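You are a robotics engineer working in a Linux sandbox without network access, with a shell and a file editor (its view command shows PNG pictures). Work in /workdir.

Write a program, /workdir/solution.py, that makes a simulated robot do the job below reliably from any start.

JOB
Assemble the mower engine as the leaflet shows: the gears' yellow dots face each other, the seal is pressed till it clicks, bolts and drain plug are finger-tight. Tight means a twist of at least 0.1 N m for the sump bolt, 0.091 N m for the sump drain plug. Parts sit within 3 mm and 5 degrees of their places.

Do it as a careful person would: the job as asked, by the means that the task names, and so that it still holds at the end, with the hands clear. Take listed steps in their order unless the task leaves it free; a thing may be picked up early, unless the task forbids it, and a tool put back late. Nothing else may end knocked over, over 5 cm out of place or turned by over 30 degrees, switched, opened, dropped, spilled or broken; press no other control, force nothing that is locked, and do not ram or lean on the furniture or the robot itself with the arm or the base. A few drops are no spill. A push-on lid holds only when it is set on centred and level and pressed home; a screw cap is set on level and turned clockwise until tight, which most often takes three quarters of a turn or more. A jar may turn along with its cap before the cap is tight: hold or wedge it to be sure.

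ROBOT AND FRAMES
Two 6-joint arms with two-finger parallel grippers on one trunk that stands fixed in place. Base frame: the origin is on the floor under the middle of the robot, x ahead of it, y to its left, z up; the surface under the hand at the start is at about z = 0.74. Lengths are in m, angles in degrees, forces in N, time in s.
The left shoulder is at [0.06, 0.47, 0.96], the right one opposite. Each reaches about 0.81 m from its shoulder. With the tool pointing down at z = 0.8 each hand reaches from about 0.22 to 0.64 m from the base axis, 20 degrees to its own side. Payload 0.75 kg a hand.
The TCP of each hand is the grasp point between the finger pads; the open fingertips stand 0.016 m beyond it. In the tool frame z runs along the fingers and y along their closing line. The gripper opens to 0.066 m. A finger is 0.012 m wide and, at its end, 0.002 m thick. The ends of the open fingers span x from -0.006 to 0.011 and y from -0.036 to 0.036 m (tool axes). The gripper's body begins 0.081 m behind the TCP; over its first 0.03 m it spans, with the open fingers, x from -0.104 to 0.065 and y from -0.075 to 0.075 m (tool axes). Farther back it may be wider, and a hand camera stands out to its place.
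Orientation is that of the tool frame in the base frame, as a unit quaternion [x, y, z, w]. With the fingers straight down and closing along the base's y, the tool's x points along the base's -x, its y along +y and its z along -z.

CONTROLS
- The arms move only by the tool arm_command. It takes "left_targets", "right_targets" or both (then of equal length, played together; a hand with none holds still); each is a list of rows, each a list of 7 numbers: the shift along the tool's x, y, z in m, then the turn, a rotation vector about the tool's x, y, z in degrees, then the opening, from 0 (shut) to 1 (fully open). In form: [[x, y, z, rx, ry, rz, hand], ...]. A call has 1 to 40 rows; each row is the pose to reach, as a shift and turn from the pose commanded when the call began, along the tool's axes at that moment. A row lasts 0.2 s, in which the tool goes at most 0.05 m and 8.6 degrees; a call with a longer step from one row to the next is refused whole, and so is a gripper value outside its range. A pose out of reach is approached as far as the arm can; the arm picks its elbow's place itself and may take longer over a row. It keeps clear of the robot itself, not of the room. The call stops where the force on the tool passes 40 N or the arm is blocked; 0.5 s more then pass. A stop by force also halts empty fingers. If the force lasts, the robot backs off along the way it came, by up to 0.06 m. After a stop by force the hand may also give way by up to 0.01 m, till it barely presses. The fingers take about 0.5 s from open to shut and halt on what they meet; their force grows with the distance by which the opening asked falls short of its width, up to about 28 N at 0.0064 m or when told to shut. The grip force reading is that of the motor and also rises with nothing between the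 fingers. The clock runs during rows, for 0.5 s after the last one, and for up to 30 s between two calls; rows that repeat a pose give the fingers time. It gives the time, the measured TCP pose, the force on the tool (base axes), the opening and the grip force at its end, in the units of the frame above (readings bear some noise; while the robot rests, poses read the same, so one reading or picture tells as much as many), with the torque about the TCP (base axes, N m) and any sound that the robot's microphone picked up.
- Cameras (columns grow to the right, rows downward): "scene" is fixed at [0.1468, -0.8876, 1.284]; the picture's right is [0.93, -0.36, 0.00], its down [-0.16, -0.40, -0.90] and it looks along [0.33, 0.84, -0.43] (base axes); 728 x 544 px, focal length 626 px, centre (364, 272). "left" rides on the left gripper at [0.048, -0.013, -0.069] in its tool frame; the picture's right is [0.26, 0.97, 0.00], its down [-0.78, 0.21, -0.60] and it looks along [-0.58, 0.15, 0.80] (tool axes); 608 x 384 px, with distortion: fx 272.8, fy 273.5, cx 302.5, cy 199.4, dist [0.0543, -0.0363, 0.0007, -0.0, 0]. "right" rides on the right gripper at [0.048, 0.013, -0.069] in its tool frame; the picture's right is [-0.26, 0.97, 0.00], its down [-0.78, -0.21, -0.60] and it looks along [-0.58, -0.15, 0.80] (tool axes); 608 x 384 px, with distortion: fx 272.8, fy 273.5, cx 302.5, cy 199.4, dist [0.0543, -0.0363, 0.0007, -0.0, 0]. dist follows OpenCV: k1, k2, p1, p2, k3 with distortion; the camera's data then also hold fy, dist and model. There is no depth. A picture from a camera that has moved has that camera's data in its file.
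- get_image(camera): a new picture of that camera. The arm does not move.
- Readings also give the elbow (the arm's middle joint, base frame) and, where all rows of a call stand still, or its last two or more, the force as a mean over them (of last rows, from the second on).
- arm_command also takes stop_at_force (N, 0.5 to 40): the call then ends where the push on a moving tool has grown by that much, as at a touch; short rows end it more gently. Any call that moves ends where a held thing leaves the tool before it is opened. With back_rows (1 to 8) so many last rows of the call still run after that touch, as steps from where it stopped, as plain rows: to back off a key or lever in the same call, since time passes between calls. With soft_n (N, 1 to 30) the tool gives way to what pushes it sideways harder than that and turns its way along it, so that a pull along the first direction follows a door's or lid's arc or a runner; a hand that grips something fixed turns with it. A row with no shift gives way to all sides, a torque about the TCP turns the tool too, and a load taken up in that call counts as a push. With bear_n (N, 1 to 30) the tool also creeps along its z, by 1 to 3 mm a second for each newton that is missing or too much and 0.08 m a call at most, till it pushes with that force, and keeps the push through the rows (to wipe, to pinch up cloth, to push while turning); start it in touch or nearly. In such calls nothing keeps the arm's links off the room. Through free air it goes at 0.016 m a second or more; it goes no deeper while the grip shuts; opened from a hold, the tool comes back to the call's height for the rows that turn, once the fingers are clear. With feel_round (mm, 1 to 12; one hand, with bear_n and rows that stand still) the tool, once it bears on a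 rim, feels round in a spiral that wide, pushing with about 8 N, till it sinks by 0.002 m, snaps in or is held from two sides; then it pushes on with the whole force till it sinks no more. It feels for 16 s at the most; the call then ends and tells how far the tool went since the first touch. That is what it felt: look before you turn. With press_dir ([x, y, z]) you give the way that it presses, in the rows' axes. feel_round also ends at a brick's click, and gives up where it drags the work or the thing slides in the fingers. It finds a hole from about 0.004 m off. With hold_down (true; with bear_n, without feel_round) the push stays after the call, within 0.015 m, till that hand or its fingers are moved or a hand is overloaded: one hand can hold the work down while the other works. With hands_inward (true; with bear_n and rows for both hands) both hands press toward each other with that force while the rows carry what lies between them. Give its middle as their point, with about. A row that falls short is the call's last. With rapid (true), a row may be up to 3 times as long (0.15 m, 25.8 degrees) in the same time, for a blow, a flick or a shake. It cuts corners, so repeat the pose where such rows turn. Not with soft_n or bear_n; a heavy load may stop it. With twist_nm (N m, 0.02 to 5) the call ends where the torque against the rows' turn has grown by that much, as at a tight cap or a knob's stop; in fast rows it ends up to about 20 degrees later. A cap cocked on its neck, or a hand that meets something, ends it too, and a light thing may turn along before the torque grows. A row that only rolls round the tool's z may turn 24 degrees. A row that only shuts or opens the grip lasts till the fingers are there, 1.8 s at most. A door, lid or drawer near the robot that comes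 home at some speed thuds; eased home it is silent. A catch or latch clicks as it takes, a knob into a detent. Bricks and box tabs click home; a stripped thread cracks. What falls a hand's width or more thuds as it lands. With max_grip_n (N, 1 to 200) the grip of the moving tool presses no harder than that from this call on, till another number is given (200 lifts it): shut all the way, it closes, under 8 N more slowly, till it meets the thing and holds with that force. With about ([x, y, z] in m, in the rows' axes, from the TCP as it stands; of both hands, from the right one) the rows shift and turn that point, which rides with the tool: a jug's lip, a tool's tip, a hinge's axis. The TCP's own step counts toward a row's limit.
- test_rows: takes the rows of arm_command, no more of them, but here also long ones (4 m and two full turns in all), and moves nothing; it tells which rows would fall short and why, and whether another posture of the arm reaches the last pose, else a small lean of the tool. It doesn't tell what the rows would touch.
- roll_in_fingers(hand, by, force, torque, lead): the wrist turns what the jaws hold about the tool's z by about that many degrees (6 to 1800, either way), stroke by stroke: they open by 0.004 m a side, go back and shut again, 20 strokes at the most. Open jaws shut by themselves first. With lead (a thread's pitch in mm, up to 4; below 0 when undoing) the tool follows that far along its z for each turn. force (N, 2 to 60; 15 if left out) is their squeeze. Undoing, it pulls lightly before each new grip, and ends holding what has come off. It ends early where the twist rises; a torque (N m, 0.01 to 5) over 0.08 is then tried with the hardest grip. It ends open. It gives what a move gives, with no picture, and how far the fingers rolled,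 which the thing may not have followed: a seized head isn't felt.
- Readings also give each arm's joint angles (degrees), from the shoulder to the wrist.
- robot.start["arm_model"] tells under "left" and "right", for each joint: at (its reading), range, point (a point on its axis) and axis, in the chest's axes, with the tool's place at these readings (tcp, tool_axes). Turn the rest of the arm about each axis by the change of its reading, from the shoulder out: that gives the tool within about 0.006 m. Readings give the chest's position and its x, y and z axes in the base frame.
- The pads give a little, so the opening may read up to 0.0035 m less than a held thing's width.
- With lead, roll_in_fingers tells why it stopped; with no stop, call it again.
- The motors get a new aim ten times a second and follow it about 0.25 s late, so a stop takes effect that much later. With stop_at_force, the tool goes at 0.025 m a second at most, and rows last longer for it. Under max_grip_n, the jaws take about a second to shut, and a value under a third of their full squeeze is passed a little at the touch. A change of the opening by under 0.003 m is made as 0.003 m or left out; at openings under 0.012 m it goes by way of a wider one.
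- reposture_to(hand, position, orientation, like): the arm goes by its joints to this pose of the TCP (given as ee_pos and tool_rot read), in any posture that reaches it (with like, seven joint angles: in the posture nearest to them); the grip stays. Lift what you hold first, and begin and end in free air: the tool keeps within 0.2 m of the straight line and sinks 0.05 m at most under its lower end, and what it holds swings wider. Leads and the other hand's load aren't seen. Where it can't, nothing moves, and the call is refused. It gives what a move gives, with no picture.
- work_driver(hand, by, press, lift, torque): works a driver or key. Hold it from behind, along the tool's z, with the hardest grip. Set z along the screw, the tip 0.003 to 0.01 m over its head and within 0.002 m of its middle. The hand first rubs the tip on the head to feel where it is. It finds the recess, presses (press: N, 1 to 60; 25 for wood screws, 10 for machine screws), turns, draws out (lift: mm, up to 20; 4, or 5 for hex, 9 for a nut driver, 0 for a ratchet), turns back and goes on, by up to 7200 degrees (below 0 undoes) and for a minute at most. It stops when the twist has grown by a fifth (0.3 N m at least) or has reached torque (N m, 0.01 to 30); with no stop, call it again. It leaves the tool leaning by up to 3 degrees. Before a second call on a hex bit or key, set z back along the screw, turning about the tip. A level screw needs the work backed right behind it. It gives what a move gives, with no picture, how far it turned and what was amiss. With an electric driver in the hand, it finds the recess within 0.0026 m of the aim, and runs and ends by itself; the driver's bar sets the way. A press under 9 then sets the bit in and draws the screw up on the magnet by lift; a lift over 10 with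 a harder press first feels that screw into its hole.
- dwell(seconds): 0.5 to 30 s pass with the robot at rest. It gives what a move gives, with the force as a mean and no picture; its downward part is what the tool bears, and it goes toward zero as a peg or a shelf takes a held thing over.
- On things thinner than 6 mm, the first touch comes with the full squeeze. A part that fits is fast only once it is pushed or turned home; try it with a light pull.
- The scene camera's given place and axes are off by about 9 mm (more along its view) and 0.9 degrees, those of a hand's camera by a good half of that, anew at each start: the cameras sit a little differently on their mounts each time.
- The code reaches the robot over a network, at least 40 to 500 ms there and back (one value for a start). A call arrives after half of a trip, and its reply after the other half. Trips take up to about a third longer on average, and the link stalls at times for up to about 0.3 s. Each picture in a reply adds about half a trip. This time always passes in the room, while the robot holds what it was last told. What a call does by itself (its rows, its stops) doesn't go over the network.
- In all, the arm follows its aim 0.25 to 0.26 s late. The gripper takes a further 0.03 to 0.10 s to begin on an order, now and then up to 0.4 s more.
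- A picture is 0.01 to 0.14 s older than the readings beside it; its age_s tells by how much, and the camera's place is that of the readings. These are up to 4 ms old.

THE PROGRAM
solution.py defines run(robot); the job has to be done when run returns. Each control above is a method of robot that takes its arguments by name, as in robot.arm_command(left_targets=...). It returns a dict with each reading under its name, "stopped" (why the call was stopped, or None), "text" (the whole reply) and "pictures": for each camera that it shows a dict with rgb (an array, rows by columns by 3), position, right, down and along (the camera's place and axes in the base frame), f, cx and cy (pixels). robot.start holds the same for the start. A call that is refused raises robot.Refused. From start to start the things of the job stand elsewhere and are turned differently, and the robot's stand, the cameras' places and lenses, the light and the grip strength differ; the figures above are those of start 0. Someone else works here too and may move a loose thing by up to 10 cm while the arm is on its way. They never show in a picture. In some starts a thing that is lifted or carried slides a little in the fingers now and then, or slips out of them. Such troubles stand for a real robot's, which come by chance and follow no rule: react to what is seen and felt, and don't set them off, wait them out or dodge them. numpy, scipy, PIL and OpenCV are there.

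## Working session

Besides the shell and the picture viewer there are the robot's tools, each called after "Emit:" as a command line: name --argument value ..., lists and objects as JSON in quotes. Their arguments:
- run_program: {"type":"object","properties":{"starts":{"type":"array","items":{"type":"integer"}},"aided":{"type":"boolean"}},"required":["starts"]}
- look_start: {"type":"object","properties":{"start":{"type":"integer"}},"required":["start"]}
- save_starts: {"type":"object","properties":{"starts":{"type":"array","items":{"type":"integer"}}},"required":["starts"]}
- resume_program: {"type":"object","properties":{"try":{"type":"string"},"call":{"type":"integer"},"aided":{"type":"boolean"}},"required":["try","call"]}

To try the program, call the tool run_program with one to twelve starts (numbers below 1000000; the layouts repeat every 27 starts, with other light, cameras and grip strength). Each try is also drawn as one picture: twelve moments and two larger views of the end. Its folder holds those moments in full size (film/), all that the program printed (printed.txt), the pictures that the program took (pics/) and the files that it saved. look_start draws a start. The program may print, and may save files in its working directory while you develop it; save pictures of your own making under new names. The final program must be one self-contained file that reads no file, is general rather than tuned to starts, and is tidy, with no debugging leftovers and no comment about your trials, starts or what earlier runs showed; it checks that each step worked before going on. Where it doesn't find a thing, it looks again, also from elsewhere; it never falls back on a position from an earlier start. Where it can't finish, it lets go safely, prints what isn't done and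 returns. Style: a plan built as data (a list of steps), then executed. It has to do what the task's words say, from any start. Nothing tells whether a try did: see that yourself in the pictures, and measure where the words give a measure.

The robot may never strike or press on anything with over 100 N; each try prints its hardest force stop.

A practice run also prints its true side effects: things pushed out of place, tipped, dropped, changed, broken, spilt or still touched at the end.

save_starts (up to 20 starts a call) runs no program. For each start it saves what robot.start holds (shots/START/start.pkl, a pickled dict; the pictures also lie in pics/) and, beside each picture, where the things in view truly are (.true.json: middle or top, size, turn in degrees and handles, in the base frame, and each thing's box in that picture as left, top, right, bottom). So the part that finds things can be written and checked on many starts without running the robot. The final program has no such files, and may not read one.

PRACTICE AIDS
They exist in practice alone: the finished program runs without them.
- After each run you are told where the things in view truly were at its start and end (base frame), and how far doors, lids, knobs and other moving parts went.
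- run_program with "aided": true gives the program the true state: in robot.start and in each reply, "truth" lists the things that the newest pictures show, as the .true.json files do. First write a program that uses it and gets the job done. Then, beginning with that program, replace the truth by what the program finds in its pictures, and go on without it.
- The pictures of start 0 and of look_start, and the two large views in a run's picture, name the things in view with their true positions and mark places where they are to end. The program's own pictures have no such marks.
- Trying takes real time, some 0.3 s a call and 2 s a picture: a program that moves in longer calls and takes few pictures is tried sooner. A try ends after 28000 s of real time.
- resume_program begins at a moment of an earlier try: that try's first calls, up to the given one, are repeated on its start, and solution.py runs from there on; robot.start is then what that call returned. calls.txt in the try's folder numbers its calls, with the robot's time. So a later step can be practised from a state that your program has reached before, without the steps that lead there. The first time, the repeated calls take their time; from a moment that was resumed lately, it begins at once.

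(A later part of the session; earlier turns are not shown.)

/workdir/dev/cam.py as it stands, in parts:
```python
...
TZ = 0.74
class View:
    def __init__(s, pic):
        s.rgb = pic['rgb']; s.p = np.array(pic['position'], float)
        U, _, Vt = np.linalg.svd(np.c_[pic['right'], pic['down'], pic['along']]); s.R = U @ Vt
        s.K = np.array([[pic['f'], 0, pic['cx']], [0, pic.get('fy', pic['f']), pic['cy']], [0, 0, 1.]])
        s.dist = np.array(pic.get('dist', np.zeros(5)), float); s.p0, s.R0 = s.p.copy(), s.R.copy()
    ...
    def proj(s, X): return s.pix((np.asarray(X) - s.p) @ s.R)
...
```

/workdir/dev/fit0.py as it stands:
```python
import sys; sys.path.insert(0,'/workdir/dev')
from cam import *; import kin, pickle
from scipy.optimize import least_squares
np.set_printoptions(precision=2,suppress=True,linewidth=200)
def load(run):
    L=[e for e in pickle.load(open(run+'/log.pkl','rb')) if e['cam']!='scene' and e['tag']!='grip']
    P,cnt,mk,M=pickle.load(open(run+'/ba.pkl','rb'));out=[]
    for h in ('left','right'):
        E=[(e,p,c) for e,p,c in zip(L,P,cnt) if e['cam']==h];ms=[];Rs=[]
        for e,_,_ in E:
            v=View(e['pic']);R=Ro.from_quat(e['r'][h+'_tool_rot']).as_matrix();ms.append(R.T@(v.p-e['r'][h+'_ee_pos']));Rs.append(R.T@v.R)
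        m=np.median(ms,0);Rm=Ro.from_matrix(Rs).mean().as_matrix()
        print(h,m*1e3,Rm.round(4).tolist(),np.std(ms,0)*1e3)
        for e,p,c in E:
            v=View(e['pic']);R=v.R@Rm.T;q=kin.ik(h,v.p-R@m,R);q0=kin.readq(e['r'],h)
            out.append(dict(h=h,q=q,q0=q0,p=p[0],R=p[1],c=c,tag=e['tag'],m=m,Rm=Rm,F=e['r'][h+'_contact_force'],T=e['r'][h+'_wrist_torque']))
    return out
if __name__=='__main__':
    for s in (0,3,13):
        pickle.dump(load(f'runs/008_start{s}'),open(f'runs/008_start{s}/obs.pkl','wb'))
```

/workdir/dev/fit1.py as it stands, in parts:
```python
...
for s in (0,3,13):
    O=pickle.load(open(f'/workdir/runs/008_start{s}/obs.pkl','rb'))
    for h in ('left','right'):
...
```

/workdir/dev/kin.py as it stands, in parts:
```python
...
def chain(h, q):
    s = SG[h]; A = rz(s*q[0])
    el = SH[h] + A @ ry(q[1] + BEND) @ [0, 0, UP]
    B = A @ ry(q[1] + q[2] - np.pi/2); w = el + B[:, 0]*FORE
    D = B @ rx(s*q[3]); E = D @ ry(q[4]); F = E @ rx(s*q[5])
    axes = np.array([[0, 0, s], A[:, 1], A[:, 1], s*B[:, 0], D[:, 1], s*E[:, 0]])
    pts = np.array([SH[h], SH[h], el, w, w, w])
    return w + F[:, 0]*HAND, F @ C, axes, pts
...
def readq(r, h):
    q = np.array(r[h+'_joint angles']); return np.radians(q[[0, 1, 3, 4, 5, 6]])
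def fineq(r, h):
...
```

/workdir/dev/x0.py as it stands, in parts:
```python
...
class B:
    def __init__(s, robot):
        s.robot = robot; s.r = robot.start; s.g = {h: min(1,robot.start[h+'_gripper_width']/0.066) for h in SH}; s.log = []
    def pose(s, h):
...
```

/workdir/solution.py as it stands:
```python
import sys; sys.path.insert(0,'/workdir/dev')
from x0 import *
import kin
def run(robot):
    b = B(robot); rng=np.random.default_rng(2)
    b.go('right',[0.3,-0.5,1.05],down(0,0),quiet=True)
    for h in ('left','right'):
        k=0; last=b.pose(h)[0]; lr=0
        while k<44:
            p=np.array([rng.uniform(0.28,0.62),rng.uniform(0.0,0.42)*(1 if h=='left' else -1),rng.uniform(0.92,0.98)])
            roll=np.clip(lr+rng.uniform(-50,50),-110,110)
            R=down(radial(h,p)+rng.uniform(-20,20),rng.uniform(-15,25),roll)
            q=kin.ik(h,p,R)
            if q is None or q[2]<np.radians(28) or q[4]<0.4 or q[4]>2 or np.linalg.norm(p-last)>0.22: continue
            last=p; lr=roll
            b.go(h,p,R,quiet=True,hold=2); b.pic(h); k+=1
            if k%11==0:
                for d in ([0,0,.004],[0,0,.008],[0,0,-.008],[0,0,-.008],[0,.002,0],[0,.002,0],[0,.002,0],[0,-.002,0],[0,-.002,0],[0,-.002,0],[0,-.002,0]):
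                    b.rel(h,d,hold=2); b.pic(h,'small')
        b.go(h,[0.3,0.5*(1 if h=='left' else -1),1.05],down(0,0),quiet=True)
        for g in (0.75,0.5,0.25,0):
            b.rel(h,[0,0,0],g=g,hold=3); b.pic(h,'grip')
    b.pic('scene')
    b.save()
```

View /workdir/v/a.png

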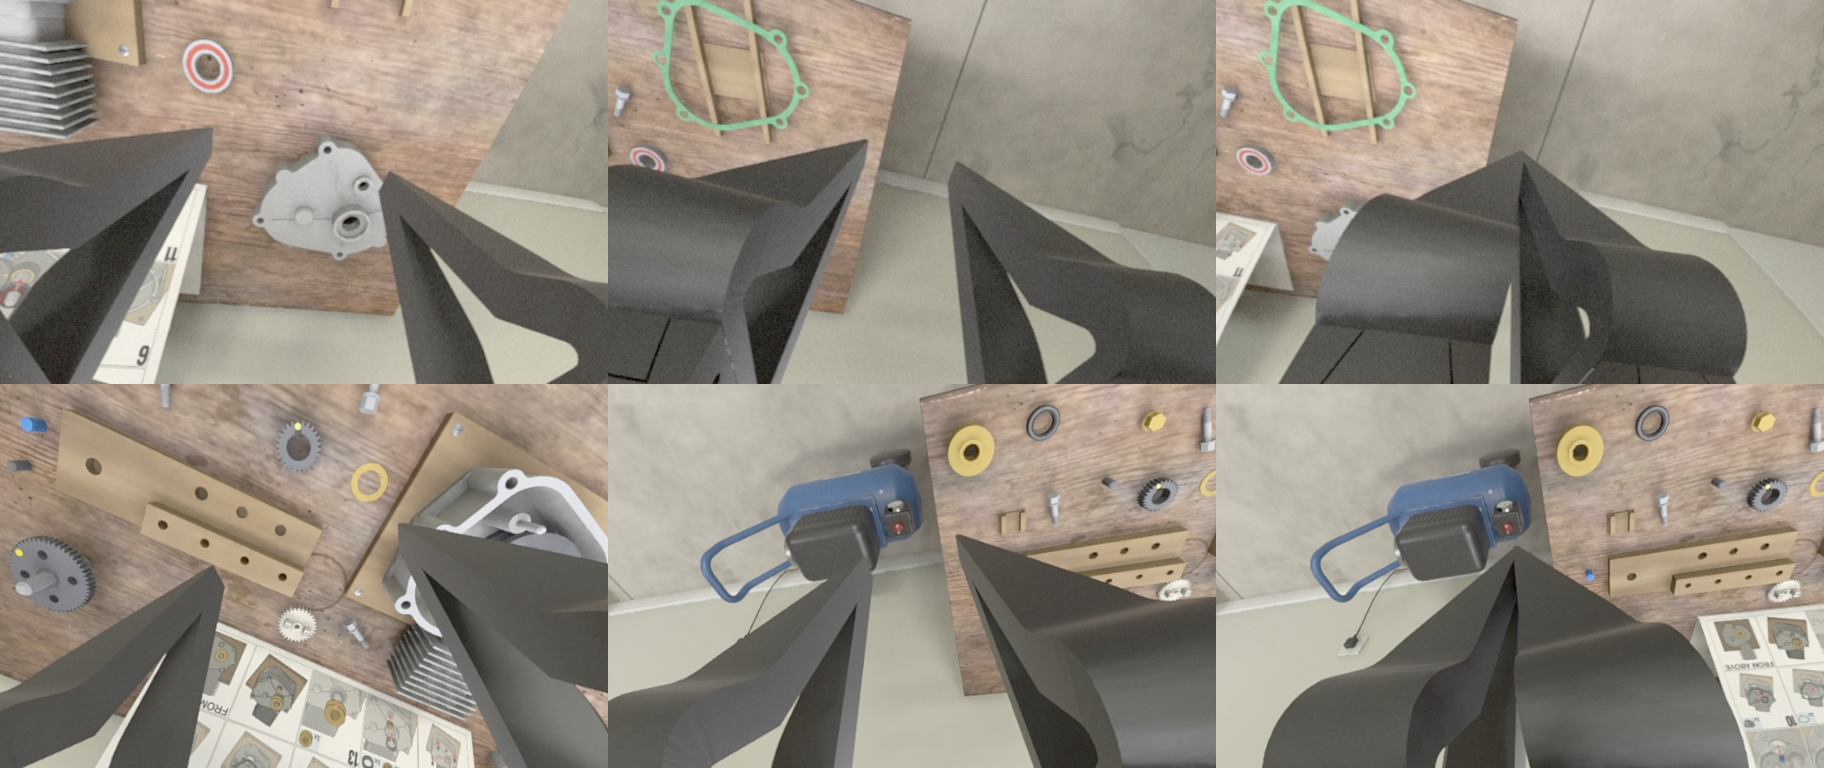

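```bash
cd /workdir; cat > dev/fit2.py <<'EOF'
from fit0 import *
out={}
for s in (0,3,13):
    O=pickle.load(open(f'/workdir/runs/008_start{s}/obs.pkl','rb'))
    L=pickle.load(open(f'/workdir/runs/008_start{s}/log.pkl','rb'))
    for h in ('left','right'):
        o=[x for x in O if x['h']==h and x['c']>300 and x['tag']=='']
        def res(a):
            G=kin.rz(a[2]);r=[]
            for x in o:
                p,R=kin.fk(h,x['q']+a[4:10]);p=p+R@(x['m']+a[10:13]);R=R@Ro.from_rotvec(a[13:16]).as_matrix()@x['Rm']
                c=np.array([0.45,0,TZ]);pm=c+G@(x['p']-c)*(1+a[3])+[a[0],a[1],0]
                r.append(np.r_[(p-pm)*1e3,Ro.from_matrix(R@(G@x['R']).T).as_rotvec(degrees=True)*4])
            return np.r_[np.ravel(r),a*3,a[15]*300]
        a=least_squares(res,np.zeros(16),loss='soft_l1').x
        E=[e for e in L if e['cam']==h]
        out[s,h]=dict(m=o[0]['m']+a[10:13],Rm=Ro.from_rotvec(a[13:16]).as_matrix()@o[0]['Rm'],a=a,mean=np.mean([e['pic']['rgb'] for e in E if e['tag']==''],0),w=E[0]['r'][h+'_gripper_width'],
          grip=[(e['r'][h+'_gripper_width'],e['pic']) for e in E if e['tag']=='grip'])
        print(s,h,out[s,h]['m']*1e3,np.degrees(a[13:16]))
pickle.dump(out,open('/workdir/dev/fing.pkl','wb'))
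def grid(im,x0,y0,x1,y1,k):
    c=cv2.resize((255*(im[y0:y1,x0:x1]/255)**0.5).astype(np.uint8),None,fx=k,fy=k,interpolation=cv2.INTER_CUBIC)
    for x in range(-(-x0//20)*20,x1,20):
        for y in range(-(-y0//20)*20,y1,20): cv2.circle(c,(int((x-x0+.5)*k),int((y-y0+.5)*k)),1,(255,0,0),-1)
        cv2.putText(c,str(x),(int((x-x0)*k),10),0,0.35,(0,0,255))
    for y in range(-(-y0//20)*20,y1,20): cv2.putText(c,str(y),(0,int((y-y0)*k)),0,0.35,(0,0,255))
    return c
cv2.imwrite('/workdir/v/a.png',np.vstack([grid(out[3,'left']['mean'],0,100,608,384,2.5),grid(out[3,'left']['grip'][1][1]['rgb'],0,100,608,384,2.5)])[...,::-1])
EOF
cd dev; python3 fit2.py
```

```text
0 left [ 44.4  -15.56 -70.43] [ 0.47 -0.3  -0.  ]
0 right [ 45.02  14.61 -69.57] [ 0.16 -0.66  0.  ]
3 left [ 51.72 -11.99 -76.65] [ 0.26  0.32 -0.  ]
3 right [ 53.01  13.29 -68.85] [ 0.64 -0.26 -0.  ]
13 left [ 51.32 -14.9  -70.32] [0.38 0.05 0.  ]
13 right [ 55.75  14.44 -70.36] [-0.25  0.21 -0.  ]
```

View /workdir/v/a.png

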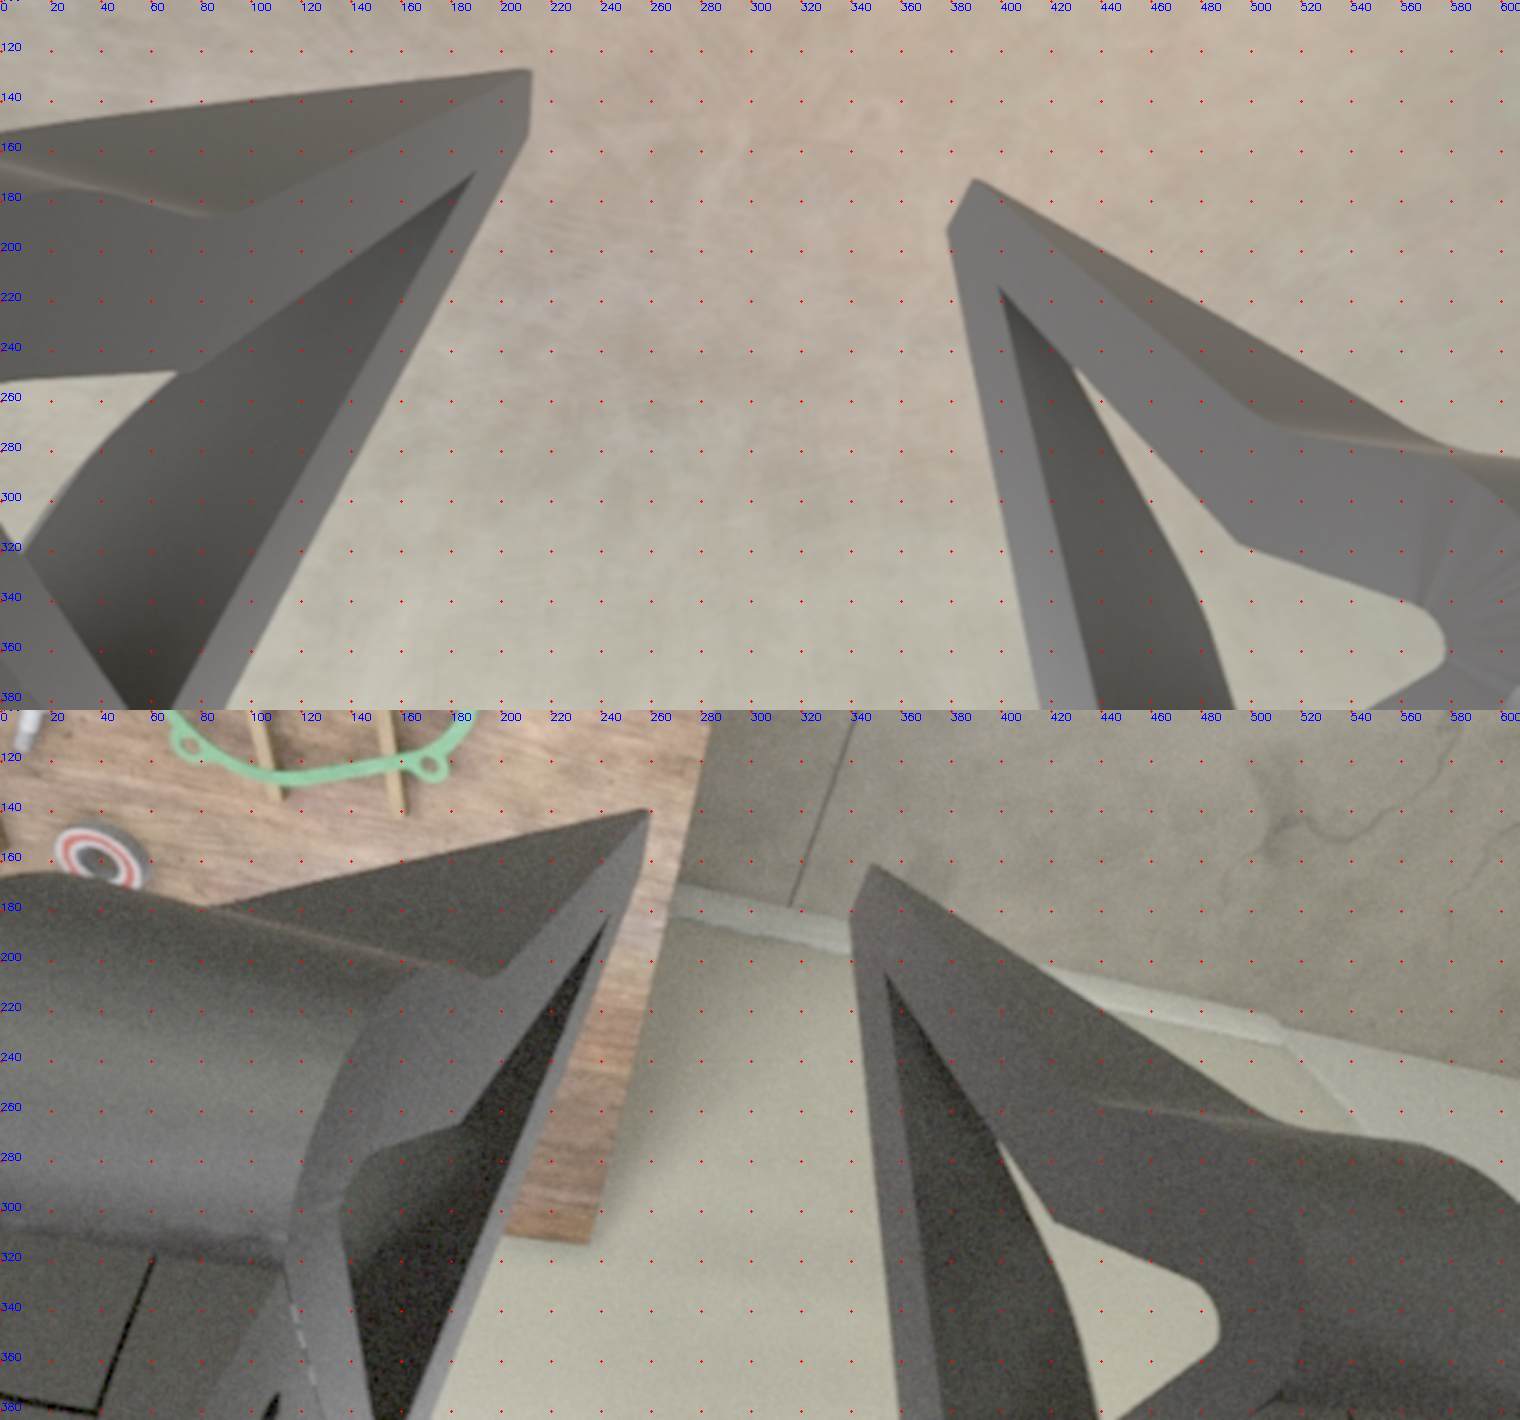

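```bash
cd /workdir/dev; cat > fit3.py <<'EOF'
from fit0 import *
from scipy.ndimage import map_coordinates
F=pickle.load(open('fing.pkl','rb'))
def view(k,roll,d=(0,0,0)):
    f=F[k];v=View(f['grip'][0][1]);G=kin.rz(roll);v.p=G@f['m']+d;v.R=G@f['Rm'];return v
def side(P,w,s): P=np.array(P,float).copy();P[...,1]=s*(P[...,1]+w/2);return P
W=[.0659,.0331]
obs={'A':[(212,127.5),(389.5,171),(259,139.5),(348,161)],'B':[(211,153),(378,191.5),None,(339,183)],'C':[(190,168),(399,214),(243,181),(353,204)],'D':[(93,185),(507,269),(197,208),(438,256)],
 'E':[None,(494,317),(185,265),(421,305)]}
def res(a):
    v=view((3,'left'),a[0]);r=[]
    for i,o in enumerate(obs.values()):
        for j,u in enumerate(o):
            if u: r+=list(v.proj(side(a[1+3*i:4+3*i],W[j//2],-1 if j%2==0 else 1))-u)
    return r
s=least_squares(res,np.r_[0,np.zeros(15)]);print(np.degrees(s.x[0]),s.x[1:].reshape(-1,3)*1e3,np.std(s.fun))
# lines: P0,P1 in finger frame (x, y outward, z)
A=s.x[1:4];B=s.x[4:7]
def tri(pts,P0):
    v=view((3,'left'),s.x[0])
    def r(a):
        out=[]
        for j,u in pts:
            p=v.proj(side(P0+np.linspace(0,1,400)[:,None]*(np.r_[a,-.045]-P0)*1.4,W[j//2],-1 if j%2==0 else 1));d=p-u;i=min(np.hypot(*d.T).argmin(),398);t=p[i+1]-p[i];out.append((d[i,0]*t[1]-d[i,1]*t[0])/np.hypot(*t))
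        return out
    o=least_squares(r,[0.0,0.005]);print(o.x*1e3,o.fun);return np.r_[o.x,-.045]
far=tri([(0,(90,384)),(1,(416,384)),(2,(163,384)),(3,(358,384))],B)
out=tri([(0,(0,152)),(1,(575,277)),(2,(85,178)),(3,(505,265))],A+[0,0.001,0])
lines=np.array([[A,B],[B,far],[A+[0,.001,0],out]])
keys=list(F);imgs=[]
for ki,k in enumerate(keys):
    imgs.append((ki,F[k]['w'],F[k]['mean'].mean(2)))
    for w,p in F[k]['grip'][:3]: imgs.append((ki,w,cv2.GaussianBlur(p['rgb'].astype(float).mean(2),(0,0),0.7)))
def pts(a,ki,w):
    v=view(keys[ki],a[18+ki*4],a[19+ki*4:22+ki*4]);Ls=a[:18].reshape(3,2,3);U=[];N=[]
    for sd in (-1,1):
        for li,(p,q) in enumerate(Ls):
            t=np.linspace(0.15,0.85,5) if li==0 else np.linspace(0.04,0.55,16)
            u=v.proj(side(p+t[:,None]*(q-p),w,sd));u2=v.proj(side(p+(t[:,None]+.01)*(q-p),w,sd));d=u2-u;d/=np.hypot(*d.T)[:,None];U.append(u);N.append(np.c_[-d[:,1],d[:,0]]*sd*(1 if li==2 else -1)*-1)
    return np.vstack(U),np.vstack(N)
a=np.r_[lines.ravel(),np.zeros(24)];a0=a.copy()
for rng in (8,5,3,2):
    meas=[]
    for ki,w,g in imgs:
        U,N=pts(a,ki,w);o=np.arange(-rng-.5,rng+.51,.25);P=U[:,None]+o[None,:,None]*N[:,None]
        pr=map_coordinates(g,[P[...,1],P[...,0]],order=1,mode='nearest');d=np.abs(pr[:,4:]-pr[:,:-4]);i=d.argmax(1)
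        dd=np.maximum(d-0.6*d.max(1)[:,None],0)*(np.abs(np.arange(d.shape[1])-i[:,None])<6);off=(dd*o[2:-2]).sum(1)/(dd.sum(1)+1e-9)
        ok=(U[:,0]>5)&(U[:,0]<600)&(U[:,1]<378)&(d.max(1)>6);meas.append((U+off[:,None]*N,N,ok*(2 if w>.06 else 1)))
    def res(a):
        r=[((pts(a,ki,w)[0]-Q)*N).sum(1)*ok for (ki,w,g),(Q,N,ok) in zip(imgs,meas)]
        return np.r_[np.concatenate(r),(a-a0)[:18]*100,a[18:].reshape(6,4)[:,1:].ravel()*3000]
    o=least_squares(res,a,loss='cauchy',f_scale=0.4);a=o.x
print(a[:18].reshape(-1,3)*1e3,np.median(np.abs(o.fun)));print(a[18:].reshape(6,4)*[57.3,1e3,1e3,1e3])
EOF
python3 fit3.py
```

```text
-0.17135196865511435 [[  8.96   0.16  13.81]
 [ -0.32  -0.39  12.8 ]
 [  2.71   1.67  -4.16]
 [ 20.07   5.2  -40.53]
 [ 11.39   5.44 -45.58]] 1.2711922313222592
[-23.73   6.6 ] [-4.68 -2.91  2.9  -0.17]
[21.35 25.12] [-0.97 -1.93  0.78  1.72]
[[  8.98   0.08  15.18]
 [ -0.33  -0.12  14.73]
 [ -1.69   0.04  13.24]
 [-22.75   5.93 -45.46]
 [  8.8    2.09  14.18]
 [ 20.59  27.71 -44.42]] 0.1080193153771575
[[-0.02  0.68 -0.06  0.03]
 [ 0.01 -0.37  0.22 -0.24]
 [ 0.19  0.03 -0.22  0.49]
 [-0.17  0.7   0.4  -0.32]
 [ 0.2  -0.29  0.5   0.08]
 [ 0.25  1.02 -0.58 -0.87]]
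```

```bash
mkdir -p /workdir/dev/src; cd /workdir/dev
cat > src/a_base.py <<'EOF'
"""Assembles the bottom end of a mower engine as its leaflet shows.

The robot first calibrates both arms on the grain of the bench and maps the parts by fitting
edge models to its hand cameras' pictures. Then it works through PLAN. Each part is looked at
again before it is taken, measured in the fingers, set in and checked on its seat.

Lengths are in metres and angles in radians, but for the shapes, which are drawn in millimetres.
Poses are 4 x 4 matrices in the robot's base frame.
"""
import itertools
from collections import namedtuple

import cv2
import numpy as np
from scipy.spatial.transform import Rotation

MM = 1e-3
DEG = np.pi / 180
BENCH = 0.74
UP = np.array([0.0, 0.0, 1.0])


class Trouble(Exception):
    """A step did not go as it should."""


# ---------------------------------------------------------------------------- geometry

def rot_x(a):
    c, s = np.cos(a), np.sin(a)
    return np.array([[1, 0, 0], [0, c, -s], [0, s, c]])


def rot_y(a):
    c, s = np.cos(a), np.sin(a)
    return np.array([[c, 0, s], [0, 1, 0], [-s, 0, c]])


def rot_z(a):
    c, s = np.cos(a), np.sin(a)
    return np.array([[c, -s, 0], [s, c, 0], [0, 0, 1]])


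def rot(vector):
    return cv2.Rodrigues(np.asarray(vector, float))[0]


def rotvec(matrix):
    return Rotation.from_matrix(matrix).as_rotvec()


def pose(position=(0, 0, 0), rotation=None):
    T = np.eye(4)
    T[:3, 3] = position
    if rotation is not None:
        T[:3, :3] = rotation
    return T


def inverse(T):
    return pose(-T[:3, :3].T @ T[:3, 3], T[:3, :3].T)


def carry(T, points):
    return np.asarray(points) @ T[:3, :3].T + T[:3, 3]


def shifted(T, by):
    return pose(T[:3, 3] + by, T[:3, :3])


def nudged(T, step):
    """T moved by step[:3] and turned about its own origin by step[3:], in base axes."""
    return pose(T[:3, 3] + step[:3], rot(step[3:]) @ T[:3, :3])


def turned(T, rotation, point):
    """T turned about a point."""
    return pose(point + rotation @ (T[:3, 3] - point), rotation @ T[:3, :3])


def gap(A, B):
    """The nudge that takes A to B."""
    return np.r_[B[:3, 3] - A[:3, 3], rotvec(B[:3, :3] @ A[:3, :3].T)]


def norm(v):
    return np.linalg.norm(v, axis=-1)


def unit(v):
    return v / np.maximum(norm(v), 1e-12)[..., None]


def wrap(a, period=2 * np.pi):
    return (a + period / 2) % period - period / 2


def bearing(v):
    return np.arctan2(v[1], v[0])


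def level(a):
    return np.array([np.cos(a), np.sin(a), 0.0])


def lean(T):
    return np.arccos(np.clip(T[2, 2], -1, 1))


def righting(axis, to=UP):
    """The smallest rotation that takes axis to another direction."""
    normal = np.cross(axis, to)
    return rot(unit(normal) * np.arctan2(norm(normal), axis @ to))


def tool_axes(heading, pitch=0.0):
    """Fingers down, the camera facing along heading, the tips swung that way by pitch."""
    return rot_z(heading) @ rot_y(-pitch) @ np.diag([-1.0, 1.0, -1.0])


# ---------------------------------------------------------------------------- kinematics

class Chain:
    """The six joints of one arm: waist, shoulder, elbow, forearm roll, wrist, tool roll."""

    UPPER, BEND, FORE, HAND = np.hypot(0.3, 0.06), np.arctan2(0.06, 0.3), 0.3, 0.1997
    FLANGE = np.array([[0.0, 0, 1], [0, 1, 0], [-1, 0, 0]])
    LOW = np.array([-170, -95, 24, -150, 10, -168]) * DEG
    HIGH = np.array([170, 67, 165, 150, 120, 168]) * DEG

    def __init__(self, side, shoulder):
        self.side, self.shoulder = side, shoulder

    def links(self, q):
        """The tool's pose, and each joint's axis and a point on it."""
        s = self.side
        waist = rot_z(s * q[0])
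        elbow = self.shoulder + (waist @ rot_y(q[1] + self.BEND))[:, 2] * self.UPPER
        fore = waist @ rot_y(q[1] + q[2] - np.pi / 2)
        wrist = elbow + fore[:, 0] * self.FORE
        rolled = fore @ rot_x(s * q[3])
        hand = rolled @ rot_y(q[4]) @ rot_x(s * q[5])
        axes = np.array([s * UP, waist[:, 1], waist[:, 1], s * fore[:, 0], rolled[:, 1], s * hand[:, 0]])
        points = np.array([self.shoulder, self.shoulder, elbow, wrist, wrist, wrist])
        return pose(wrist + hand[:, 0] * self.HAND, hand @ self.FLANGE), axes, points

    def forward(self, q):
        return self.links(q)[0]

    def jacobian(self, q, point=None):
        T, axes, points = self.links(q)
        return np.vstack([np.cross(axes, (T[:3, 3] if point is None else point) - points).T, axes.T])

    def weight(self, q):
        """The torque of the arm's own weight on each joint."""
        T, axes, points = self.links(q)
        torque = np.zeros(6)
        for mass, centre, joints in ((0.8, (points[1] + points[2]) / 2, 2), (0.6, (points[2] + points[3]) / 2, 3),
                                     (0.7, carry(T, [-0.01, 0, -0.12]), 6)):
            arm = centre - points
            torque[:joints] += (9.81 * mass * (axes[:, 1] * arm[:, 0] - axes[:, 0] * arm[:, 1]))[:joints]
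        return torque

    def backward(self, T):
        """The joint angles for a pose, elbow up; None out of reach."""
        w = T[:3, 3] - T[:3, 2] * self.HAND - self.shoulder
        d = norm(w)
        if not 0.1 < d < self.UPPER + self.FORE:
            return None
        heading = bearing(w)
        at_shoulder = np.arccos((self.UPPER ** 2 + d * d - self.FORE ** 2) / (2 * self.UPPER * d))
        at_elbow = np.arccos((self.UPPER ** 2 + self.FORE ** 2 - d * d) / (2 * self.UPPER * self.FORE))
        shoulder = np.arctan2(norm(w[:2]), w[2]) - at_shoulder - self.BEND
        elbow = np.pi - at_elbow + self.BEND
        M = (rot_z(heading) @ rot_y(shoulder + elbow - np.pi / 2)).T @ T[:3, :3] @ self.FLANGE.T
        return np.array([self.side * heading, shoulder, elbow, self.side * np.arctan2(M[1, 0], -M[2, 0]),
                         np.arccos(np.clip(M[0, 0], -1, 1)), self.side * np.arctan2(M[0, 1], M[0, 2])])

    def allows(self, q):
        return q is not None and bool(np.all(q > self.LOW) and np.all(q < self.HIGH))

    def from_reply(self, reply, hand):
        """Joint angles that fit all of a reply's rounded readings best."""
        q = np.array(reply[hand + '_joint angles'])[[0, 1, 3, 4, 5, 6]] * DEG
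        read = pose(reply[hand + '_ee_pos'], Rotation.from_quat(reply[hand + '_tool_rot']).as_matrix())
        T, _, points = self.links(q)
        at_elbow = self.jacobian(q, points[2])[:3] * [1, 1, 0, 0, 0, 0]
        scale = np.repeat([1e4, 8e2], 3)
        A = np.vstack([self.jacobian(q) * scale[:, None], at_elbow * 1e4, np.eye(6) * 1.6e3])
        b = np.r_[gap(T, read) * scale, (reply[hand + '_elbow'] - points[2]) * 1e4, np.zeros(6)]
        return q + np.linalg.lstsq(A, b, rcond=None)[0]


EOF
cat > src/b_camera.py <<'EOF'
# ---------------------------------------------------------------------------- cameras

class View:
    """A picture with its camera's lens and pose."""

    def __init__(self, picture):
        self.rgb = np.ascontiguousarray(picture['rgb'], np.uint8)
        u, _, vt = np.linalg.svd(np.c_[picture['right'], picture['down'], picture['along']])
        self.T = pose(picture['position'], u @ vt)
        self.focal = np.array([picture['f'], picture.get('fy', picture['f'])], float)
        self.centre = np.array([picture['cx'], picture['cy']], float)
        self.dist = np.array(picture.get('dist', np.zeros(5)), float)
        self.arm = self.q = self.tool = self.width = self.hidden = None

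    @property
    def eye(self):
        return self.T[:3, 3]

    def project(self, points):
        c = (points - self.eye) @ self.T[:3, :3]
        z = np.maximum(c[..., 2], 1e-4)
        x, y = np.clip(c[..., 0] / z, -6, 6), np.clip(c[..., 1] / z, -6, 6)
        k1, k2, p1, p2, _ = self.dist
        r2 = np.minimum(x * x + y * y, 2.2)
        k = 1 + r2 * (k1 + k2 * r2)
        return np.stack([x * k + 2 * p1 * x * y + p2 * (r2 + 2 * x * x),
                         y * k + 2 * p2 * x * y + p1 * (r2 + 2 * y * y)], -1) * self.focal + self.centre

    def sees(self, uv, margin=2):
        """Which pixels lie in the picture and clear of the fingers."""
        rows, cols = self.rgb.shape[:2]
        u, v = uv[..., 0], uv[..., 1]
        inside = (u > margin) & (v > margin) & (u < cols - 1 - margin) & (v < rows - 1 - margin)
        if self.hidden is not None:
            inside &= self.hidden[np.clip(v + 0.5, 0, rows - 1).astype(int), np.clip(u + 0.5, 0, cols - 1).astype(int)] == 0
        return inside

    def plan_view(self, corner, shape, cell, height=BENCH):
        """The picture laid on a level plane, rows along x and columns along y, and where it is valid."""
        grid = np.empty((*shape, 3), np.float32)
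        grid[..., 0] = (corner[0] + np.arange(shape[0]) * cell)[:, None]
        grid[..., 1] = (corner[1] + np.arange(shape[1]) * cell)[None]
        grid[..., 2] = height
        uv = self.project(grid).astype(np.float32)
        return cv2.remap(self.rgb, uv[..., 0], uv[..., 1], cv2.INTER_LINEAR), self.sees(uv)


def sample(image, uv):
    """The image's values at subpixel places."""
    flat = np.asarray(uv, np.float32).reshape(-1, 2)
    count = len(flat)
    flat = np.vstack([flat, np.zeros((-count % 512 if count else 512, 2), np.float32)]).reshape(-1, 512, 2)
    values = cv2.remap(image, flat, None, cv2.INTER_LINEAR, borderMode=cv2.BORDER_REPLICATE)
    return values.reshape(-1, *image.shape[2:])[:count].reshape(*uv.shape[:-1], *image.shape[2:])


def chroma(rgb):
    """Log ratios of red to green and of green to blue."""
    log = np.log(np.asarray(rgb, np.float32) + 4)
    return np.stack([log[..., 0] - log[..., 1], log[..., 1] - log[..., 2]], -1)


# ---------------------------------------------------------------------------- calibration

def wood_chroma(views):
    """The colour of the bench as one camera renders it."""
    seen = [chroma(top[valid]) for top, valid in (v.plan_view((0.32, -0.25), (70, 150), 4 * MM) for v in views)]
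    seen = np.vstack(seen)
    return np.median(seen[seen[:, 0] > np.median(seen[:, 0])], axis=0)


def grain_marks(view, wood):
    """Marks in the bench's grain: rough places, rays in the camera's frame and descriptors."""
    cell, size = 0.8 * MM, 720
    corner = view.eye[:2] + view.T[:2, 2] * 0.1 - cell * size / 2
    top, valid = view.plan_view(corner, (size, size), cell)
    woody = valid & (chroma(cv2.blur(top, (5, 5)))[..., 0] > wood[0] - 0.17)
    weight = woody.astype(np.float32)
    grey = np.log(cv2.cvtColor(top, cv2.COLOR_RGB2GRAY).astype(np.float32) + 8)
    grey = (grey - cv2.blur(grey * weight, (41, 41)) / (cv2.blur(weight, (41, 41)) + 1e-3)) * weight
    grey = np.clip(128 + 350 * grey, 0, 255).astype(np.uint8)
    sift = cv2.SIFT_create(1200, contrastThreshold=0.015, edgeThreshold=8)
    inner = (cv2.blur(weight, (13, 13)) > 0.93).astype(np.uint8)
    marks = list({k.pt: k for k in sift.detect(grey, inner)}.values())
    if len(marks) < 20:
        return None
    for k in marks:
        k.angle = 0
    marks, descriptors = sift.compute(grey, marks)
    places = corner + (np.array([k.pt[::-1] for k in marks]) - 0.25) * cell
    rays = (np.c_[places, np.full(len(places), BENCH)] - view.eye) @ view.T[:3, :3]
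    return places.astype(np.float32), rays / rays[:, 2:], descriptors


def match_marks(a, b):
    """The rays to the marks that two pictures share, or None."""
    cost = (a[2] ** 2).sum(1)[:, None] + (b[2] ** 2).sum(1)[None] - 2 * a[2] @ b[2].T
    for axis in (0, 1):
        cost[np.abs(a[0][:, None, axis] - b[0][None, :, axis]) > 0.09] = 1e9
    rows, best = np.arange(len(cost)), cost.argmin(1)
    first = cost[rows, best]
    cost[rows, best] = 1e9
    good = np.flatnonzero((first < 0.62 * cost.min(1)) & (first < 1e8))
    if len(good) < 14:
        return None
    _, agree = cv2.findHomography(a[0][good] / MM, b[0][best[good]] / MM, cv2.RANSAC, 1.2)
    if agree is None or agree.sum() < 14:
        return None
    good = good[agree[:, 0] > 0]
    good = good[::1 + len(good) // 90]
    return a[1][good], b[1][best[good]]


def on_bench(T, rays, lens):
    """Where rays meet the bench, how that changes with the camera's pose and lens, and a pixel's size there."""
    flat = rays[:, :2]
    bends = np.stack([flat, flat * 0 + [1, 0], flat * 0 + [0, 1], flat * (flat ** 2).sum(1)[:, None]], 2)
    d = np.c_[flat + bends @ lens, rays[:, 2]] @ T[:3, :3].T
    reach = (BENCH - T[2, 3]) / d[:, 2]
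    arm = d * reach[:, None]
    slide = np.concatenate([np.broadcast_to(np.eye(2), (len(d), 2, 2)), -(d[:, :2] / d[:, 2:])[..., None]], 2)
    swing = np.cross(arm[:, None], slide)
    by_lens = slide @ T[:3, :2] @ bends * reach[:, None, None]
    pixel = norm(arm) ** 1.5 / np.sqrt(T[2, 3] - BENCH) / 273
    return T[:2, 3] + arm[:, :2], np.concatenate([slide, swing, by_lens], 2), pixel


def calibrate(arms, views, pairs):
    """Fits the arms' joint offsets, camera mounts and lenses so that shared marks fall together.

    Returns the root mean square of what the arms' models leave unexplained in the cameras' places.
    """
    count, each = len(views), len(Arm.SPREAD)
    spread = np.tile(Arm.SPREAD, len(arms))
    size = 6 * count + len(spread)
    for v in views:
        v.T = v.arm.camera_pose(v.q)
    for loose in (30, 30, 20, 10, 5, 3, 2, 1, 1, 1, 1, 1):
        H, g, left = np.zeros((size, size)), np.zeros(size), []
        own = [6 * count + each * arms.index(v.arm) + np.arange(each) for v in views]
        for (i, j), (rays_i, rays_j) in pairs.items():
            (Xi, Ji, si), (Xj, Jj, sj) = (on_bench(views[k].T, r, views[k].arm.errors[-4:]) for k, r in ((i, rays_i), (j, rays_j)))
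            miss, noise = Xi - Xj, 0.4 * np.hypot(si, sj)
            for J, s, k, sign in ((Ji, si, i, 1), (Jj, sj, j, -1)):
                J[:, :, 2] -= sign * miss * (s * s / (si * si + sj * sj) / (views[k].T[2, 3] - BENCH))[:, None]
            w = 1 / np.hypot(noise, norm(miss) / (1.2 * loose))
            J = (np.concatenate([Ji, -Jj], 2) * w[:, None, None]).reshape(-1, 20)
            at = np.r_[6 * i + np.arange(6), own[i][-4:], 6 * j + np.arange(6), own[j][-4:]]
            np.add.at(H, np.ix_(at, at), J.T @ J)
            np.add.at(g, at, J.T @ (miss * w[:, None]).ravel())
        for i, v in enumerate(views):
            model = v.arm.camera_pose(v.q)
            slope = np.array([gap(model, v.arm.camera_pose(v.q, v.arm.errors + 1e-4 * e)) for e in np.eye(each)]).T * 1e4
            miss, noise = gap(model, v.T), loose * np.repeat([0.3 * MM, 0.05 * DEG], 3)
            w = 1 / noise / np.sqrt(1 + ((miss / noise) ** 2).sum() / 20)
            J = np.c_[np.eye(6), -slope] * w[:, None]
            at = np.r_[6 * i + np.arange(6), own[i]]
            H[np.ix_(at, at)] += J.T @ J
            g[at] += J.T @ (miss * w)
            left.append(norm(miss[:3]))
        H[6 * count:, 6 * count:] += np.diag(spread ** -2)
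        g[6 * count:] += np.concatenate([arm.errors for arm in arms]) / spread ** 2
        step = -np.linalg.solve(H, g)
        for i, v in enumerate(views):
            v.T = nudged(v.T, step[6 * i:6 * i + 6])
        for arm, change in zip(arms, step[6 * count:].reshape(len(arms), -1)):
            arm.errors = arm.errors + change
    return np.sqrt(np.mean(np.square(left)))


EOF
cat > t_cal.py <<'EOF'
import sys,pickle,time
exec(open('/workdir/dev/src/a_base.py').read());exec(open('/workdir/dev/src/b_camera.py').read())
np.set_printoptions(precision=2,suppress=True,linewidth=220)
class Arm:
    SPREAD=np.r_[np.array([.7,.5,.7,4,3,2])*DEG,[5*MM]*3,[.5*DEG,.5*DEG,.1*DEG],np.array([.1,.2,.3])*DEG,[.01,.01,.01,.01]]
    def __init__(s,h): s.chain=Chain(-1 if h=='left' else 1,np.array([.06,.47 if h=='left' else -.47,.96]));s.errors=np.zeros(len(s.SPREAD))
    def camera_pose(s,q,e=None):
        e=s.errors if e is None else e
        fl=np.zeros(6);fl[[1,2,4]]=e[12:15]
        return s.chain.forward(q+e[:6]+fl*s.chain.weight(q))@nudged(s.mount,e[6:12])
for st in map(int,sys.argv[1:]):
    L=[e for e in pickle.load(open(f'/workdir/runs/008_start{st}/log.pkl','rb')) if e['tag']=='' and e['cam']!='scene']
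    S=pickle.load(open(f'/workdir/shots/{st}/start.pkl','rb'))
    A={h:Arm(h) for h in ('left','right')}
    for h,a in A.items(): a.mount=inverse(a.chain.forward(a.chain.from_reply(S,h)))@View(S['pictures'][h]).T
    V=[]
    for e in L:
        v=View(e['pic']);v.arm=A[e['cam']];v.q=v.arm.chain.backward(v.T@inverse(v.arm.mount));V.append(v)
    t=time.time();wood={a:wood_chroma([v for v in V if v.arm is a]) for a in A.values()};print(list(wood.values()))
    Mk=[grain_marks(v,wood[v.arm]) for v in V];t1=time.time()
    P={}
    for i,j in itertools.combinations(range(len(V)),2):
        if Mk[i] and Mk[j] and norm(np.median(Mk[i][0],0)-np.median(Mk[j][0],0))<.25:
            m=match_marks(Mk[i],Mk[j])
            if m:P[i,j]=m
    t2=time.time()
    for name,sel in (('all',range(88)),('a',range(0,88,3)),('b',range(1,88,3))):
        sel=list(sel)
        for a in A.values(): a.errors*=0
        r=calibrate(list(A.values()),[V[i] for i in sel],{(sel.index(i),sel.index(j)):m for (i,j),m in P.items() if i in sel and j in sel})
        print(st,name,'rms',round(r*1e3,2),'t',round(t1-t),round(t2-t1),round(time.time()-t2))
        for a in A.values(): print('   ',a.errors[:6]/DEG,(a.mount[:3,3]+a.errors[6:9])/MM,a.errors[9:15]/DEG,a.errors[15:]*[100,273,273,100])
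EOF
export OMP_NUM_THREADS=1 OPENBLAS_NUM_THREADS=1; python3 t_cal.py 13 > /tmp/a & python3 t_cal.py 0 3; wait; cat /tmp/a
```

```text
[array([0.24, 0.24], dtype=float32), array([0.23, 0.23], dtype=float32)]
0 all rms 0.41 t 18 12 7
    [-0.61 -0.24 -0.15  3.62 -2.6   1.82] [ 44.83 -15.24 -69.83] [ 0.48 -0.3  -0.   -0.    0.18 -0.03] [-0.22  0.48  0.08 -0.02]
    [-1.28 -0.08 -0.29  1.68  0.7   1.66] [ 45.19  13.94 -69.75] [ 0.23 -0.72  0.   -0.01  0.15 -0.07] [-0.25  0.57 -0.22 -0.03]
0 a rms 0.19 t 18 12 9
    [-0.74 -0.21  0.2   3.61 -2.5   1.91] [ 44.56 -15.34 -69.69] [ 0.46 -0.28 -0.    0.   -0.    0.09] [-0.15  0.44  0.08  0.  ]
    [-1.32  0.   -0.2   1.65  0.69  1.74] [ 45.41  13.97 -70.35] [ 0.2  -0.78  0.   -0.    0.08 -0.01] [-0.32  0.46 -0.34 -0.06]
0 b rms 0.24 t 18 12 10
    [-0.58 -0.12 -0.16  3.6  -2.46  1.85] [ 44.77 -15.15 -69.56] [ 0.5  -0.26 -0.   -0.01  0.11  0.05] [-0.11  0.45  0.42  0.01]
    [-1.33 -0.33 -0.03  1.67  0.74  1.61] [ 44.87  14.14 -68.65] [ 0.26 -0.7   0.    0.01  0.08  0.07] [-0.14  0.46 -0.05  0.01]
[array([0.24, 0.22], dtype=float32), array([0.21, 0.22], dtype=float32)]
3 all rms 0.46 t 15 8 7
    [ 0.65 -0.02  0.65 -2.14  0.85  1.64] [ 52.77 -12.34 -77.48] [ 0.26  0.32 -0.   -0.   -0.1  -0.09] [-0.47  0.5  -0.17 -0.09]
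    [ 0.61  0.09  0.4  -1.29  0.78 -2.75] [ 53.22  13.76 -69.61] [ 0.7  -0.27 -0.01  0.01 -0.08 -0.14] [-0.26  0.42 -0.13 -0.  ]
3 a rms 0.25 t 15 8 9
    [ 0.   -0.02  0.14 -2.17  0.78  1.57] [ 52.49 -12.03 -76.35] [ 0.23  0.39 -0.   -0.01  0.09 -0.01] [-0.36  0.29  0.15 -0.09]
    [ 0.   -0.11  0.44 -1.27  0.73 -2.8 ] [ 52.9   13.65 -68.52] [ 0.68 -0.24 -0.01  0.01 -0.03 -0.06] [-0.04  0.31  0.17  0.02]
3 b rms 0.35 t 15 8 10
    [ 0.64 -0.    0.65 -2.11  0.79  1.61] [ 52.6  -12.26 -77.23] [ 0.26  0.38 -0.   -0.01 -0.1  -0.08] [-0.39  0.4   0.15 -0.08]
    [ 0.6   0.14  0.37 -1.27  0.8  -2.73] [ 52.98  13.56 -69.04] [ 0.66 -0.21 -0.01 -0.   -0.08 -0.11] [-0.15  0.56  0.13 -0.01]
[array([0.32, 0.34], dtype=float32), array([0.31, 0.3 ], dtype=float32)]
13 all rms 0.83 t 18 8 8
    [ 0.21 -0.25 -0.76  0.59 -3.38 -3.01] [ 51.12 -14.93 -69.31] [ 0.42  0.05  0.01 -0.    0.46 -0.13] [-0.24  0.5   0.05 -0.02]
    [-2.59 -0.5  -0.75  5.64  0.21 -1.21] [ 56.76  14.88 -68.95] [-0.19  0.24 -0.    0.    0.38 -0.05] [-0.06  0.49  0.28 -0.01]
13 a rms 0.48 t 18 8 10
    [ 0.21 -0.51 -0.35  0.6  -3.22 -2.93] [ 50.8  -14.8  -68.78] [0.42 0.   0.01 0.03 0.31 0.1 ] [-0.34  0.42 -0.05 -0.03]
    [-2.49 -0.46 -0.33  5.55  0.3  -1.09] [ 57.21  14.65 -69.48] [-0.2   0.19 -0.    0.02  0.17  0.22] [-0.15  0.58  0.41 -0.08]
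13 b rms 0.59 t 18 8 11
    [ 0.27 -0.2  -0.55  0.54 -3.31 -2.93] [ 50.93 -14.92 -68.95] [ 0.42  0.12  0.01  0.01  0.34 -0.09] [ 0.01  0.32  0.47 -0.01]
    [-2.68 -0.92 -0.14  5.63  0.25 -1.26] [ 56.57  15.04 -68.3 ] [-0.14  0.23 -0.    0.04  0.23  0.14] [0.01 0.47 0.15 0.06]
```

```bash
cd /workdir/dev; sed -i "s/self.centre = np.array(\[picture\['cx'\], picture\['cy'\]\], float)/self.centre = np.array([picture['cx'], picture['cy']], float) - 0.5/" src/b_camera.py
python3 - <<'EOF'
s=open('t_cal.py').read()
s=s.replace("np.array([.1,.2,.3])*DEG,[.01,.01,.01,.01]]","np.array([.2,.3,.3])*DEG,[3*MM]*3,[.3*DEG]*2,[2*MM]*2,[.3*DEG]*4,[.2*DEG]*6,[.003,.001,.001,.001]]")
s=s.replace("return s.chain.forward(q+e[:6]+fl*s.chain.weight(q))@nudged(s.mount,e[6:12])",
"""s.chain.UPPER=Chain.UPPER+e[20];s.chain.FORE=Chain.FORE+e[21]
        gain=np.zeros(6);gain[[0,1,2,4]]=e[22:26]
        T=s.chain.forward(q+e[:6]+fl*s.chain.weight(q)+gain*(q-np.array([.5,.3,1.2,0,1.3,0]))+e[26:32]*0)@nudged(s.mount,e[6:12]);s.chain.UPPER=Chain.UPPER;s.chain.FORE=Chain.FORE
        return shifted(turned(T,rot([e[18],e[19],0]),s.chain.shoulder),e[15:18])""")
s=s.replace("""(('all',range(88)),('a',range(0,88,3)),('b',range(1,88,3)))""","(('all',range(88)),)")
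s=s.replace("a.errors[15:]*[100,273,273,100])","'base',a.errors[15:18]/MM,a.errors[18:20]/DEG,'len',a.errors[20:22]/MM,'gain%',a.errors[22:26]*100,a.errors[-4:]*[100,273,273,100],'\\n      res',np.std([gap(v.arm.camera_pose(v.q),v.T) for v in V if v.arm is a],0)/np.repeat([MM,DEG],3))")
open('t_cal2.py','w').write(s)
EOF
export OMP_NUM_THREADS=1 OPENBLAS_NUM_THREADS=1; python3 t_cal2.py 13 > /tmp/a & python3 t_cal2.py 0 3; wait; cat /tmp/a
```

```text
[array([0.24, 0.24], dtype=float32), array([0.23, 0.23], dtype=float32)]
0 all rms 0.21 t 17 11 10
    [-0.63 -0.16 -0.1   3.55 -2.33  1.93] [ 44.91 -15.5  -71.53] [ 0.47 -0.31 -0.   -0.01  0.04 -0.08] base [-0.43  1.26 -2.09] [-0.09  0.05] len [-1.07 -0.4 ] gain% [-0.03  0.29  0.13  0.01] [-0.24  0.02 -0.49 -0.02] 
      res [0.14 0.11 0.12 0.02 0.02 0.03]
    [-1.01  0.16 -0.2   1.61  0.87  1.76] [ 45.18  14.03 -71.2 ] [ 0.23 -0.71  0.   -0.01 -0.   -0.01] base [ 0.43 -1.26 -1.51] [ 0.15 -0.03] len [0.1  0.49] gain% [-0.14  0.08  0.05  0.11] [-0.32 -0.04 -0.82 -0.03] 
      res [0.11 0.12 0.11 0.02 0.02 0.01]
[array([0.24, 0.22], dtype=float32), array([0.21, 0.22], dtype=float32)]
3 all rms 0.22 t 15 8 12
    [ 0.55 -0.56  0.03 -2.22  0.9   1.59] [ 52.61 -12.23 -77.15] [ 0.24  0.34 -0.    0.01  0.11 -0.13] base [-0.07 -0.98 -0.33] [0.14 0.34] len [-0.41  0.78] gain% [-0.12  0.24  0.21  0.05] [-0.4  -0.01 -0.66 -0.06] 
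      res [0.13 0.15 0.13 0.02 0.02 0.02]
    [ 0.5   0.26 -0.05 -1.09  0.84 -2.89] [ 53.16  13.71 -69.12] [ 0.69 -0.27 -0.01  0.01  0.07 -0.04] base [ 0.07  0.98 -0.37] [-0.03 -0.38] len [0.23 0.48] gain% [-0.05  0.05  0.12  0.1 ] [-0.24 -0.03 -0.52 -0.02] 
      res [0.11 0.13 0.12 0.02 0.02 0.01]
[array([0.32, 0.34], dtype=float32), array([0.31, 0.3 ], dtype=float32)]
13 all rms 0.21 t 17 8 11
    [ 0.02  0.17  0.07  0.67 -3.01 -2.85] [ 51.1  -15.21 -71.36] [ 0.42  0.03  0.01 -0.   -0.02 -0.  ] base [-2.21  2.13 -2.57] [-0.07 -0.24] len [-1.16 -1.1 ] gain% [0.04 0.1  0.02 0.04] [-0.25  0.04 -0.49 -0.03] 
      res [0.12 0.13 0.13 0.02 0.02 0.02]
    [-1.96  0.17  0.01  5.45  0.39 -0.96] [ 57.04  14.92 -71.88] [-0.14  0.21 -0.    0.01 -0.04 -0.01] base [ 2.21 -2.13 -1.94] [ 0.46 -0.28] len [-0.52  0.5 ] gain% [-0.18 -0.06 -0.11 -0.02] [-0.27 -0.06 -0.57 -0.03] 
      res [0.13 0.12 0.12 0.02 0.02 0.02]
```

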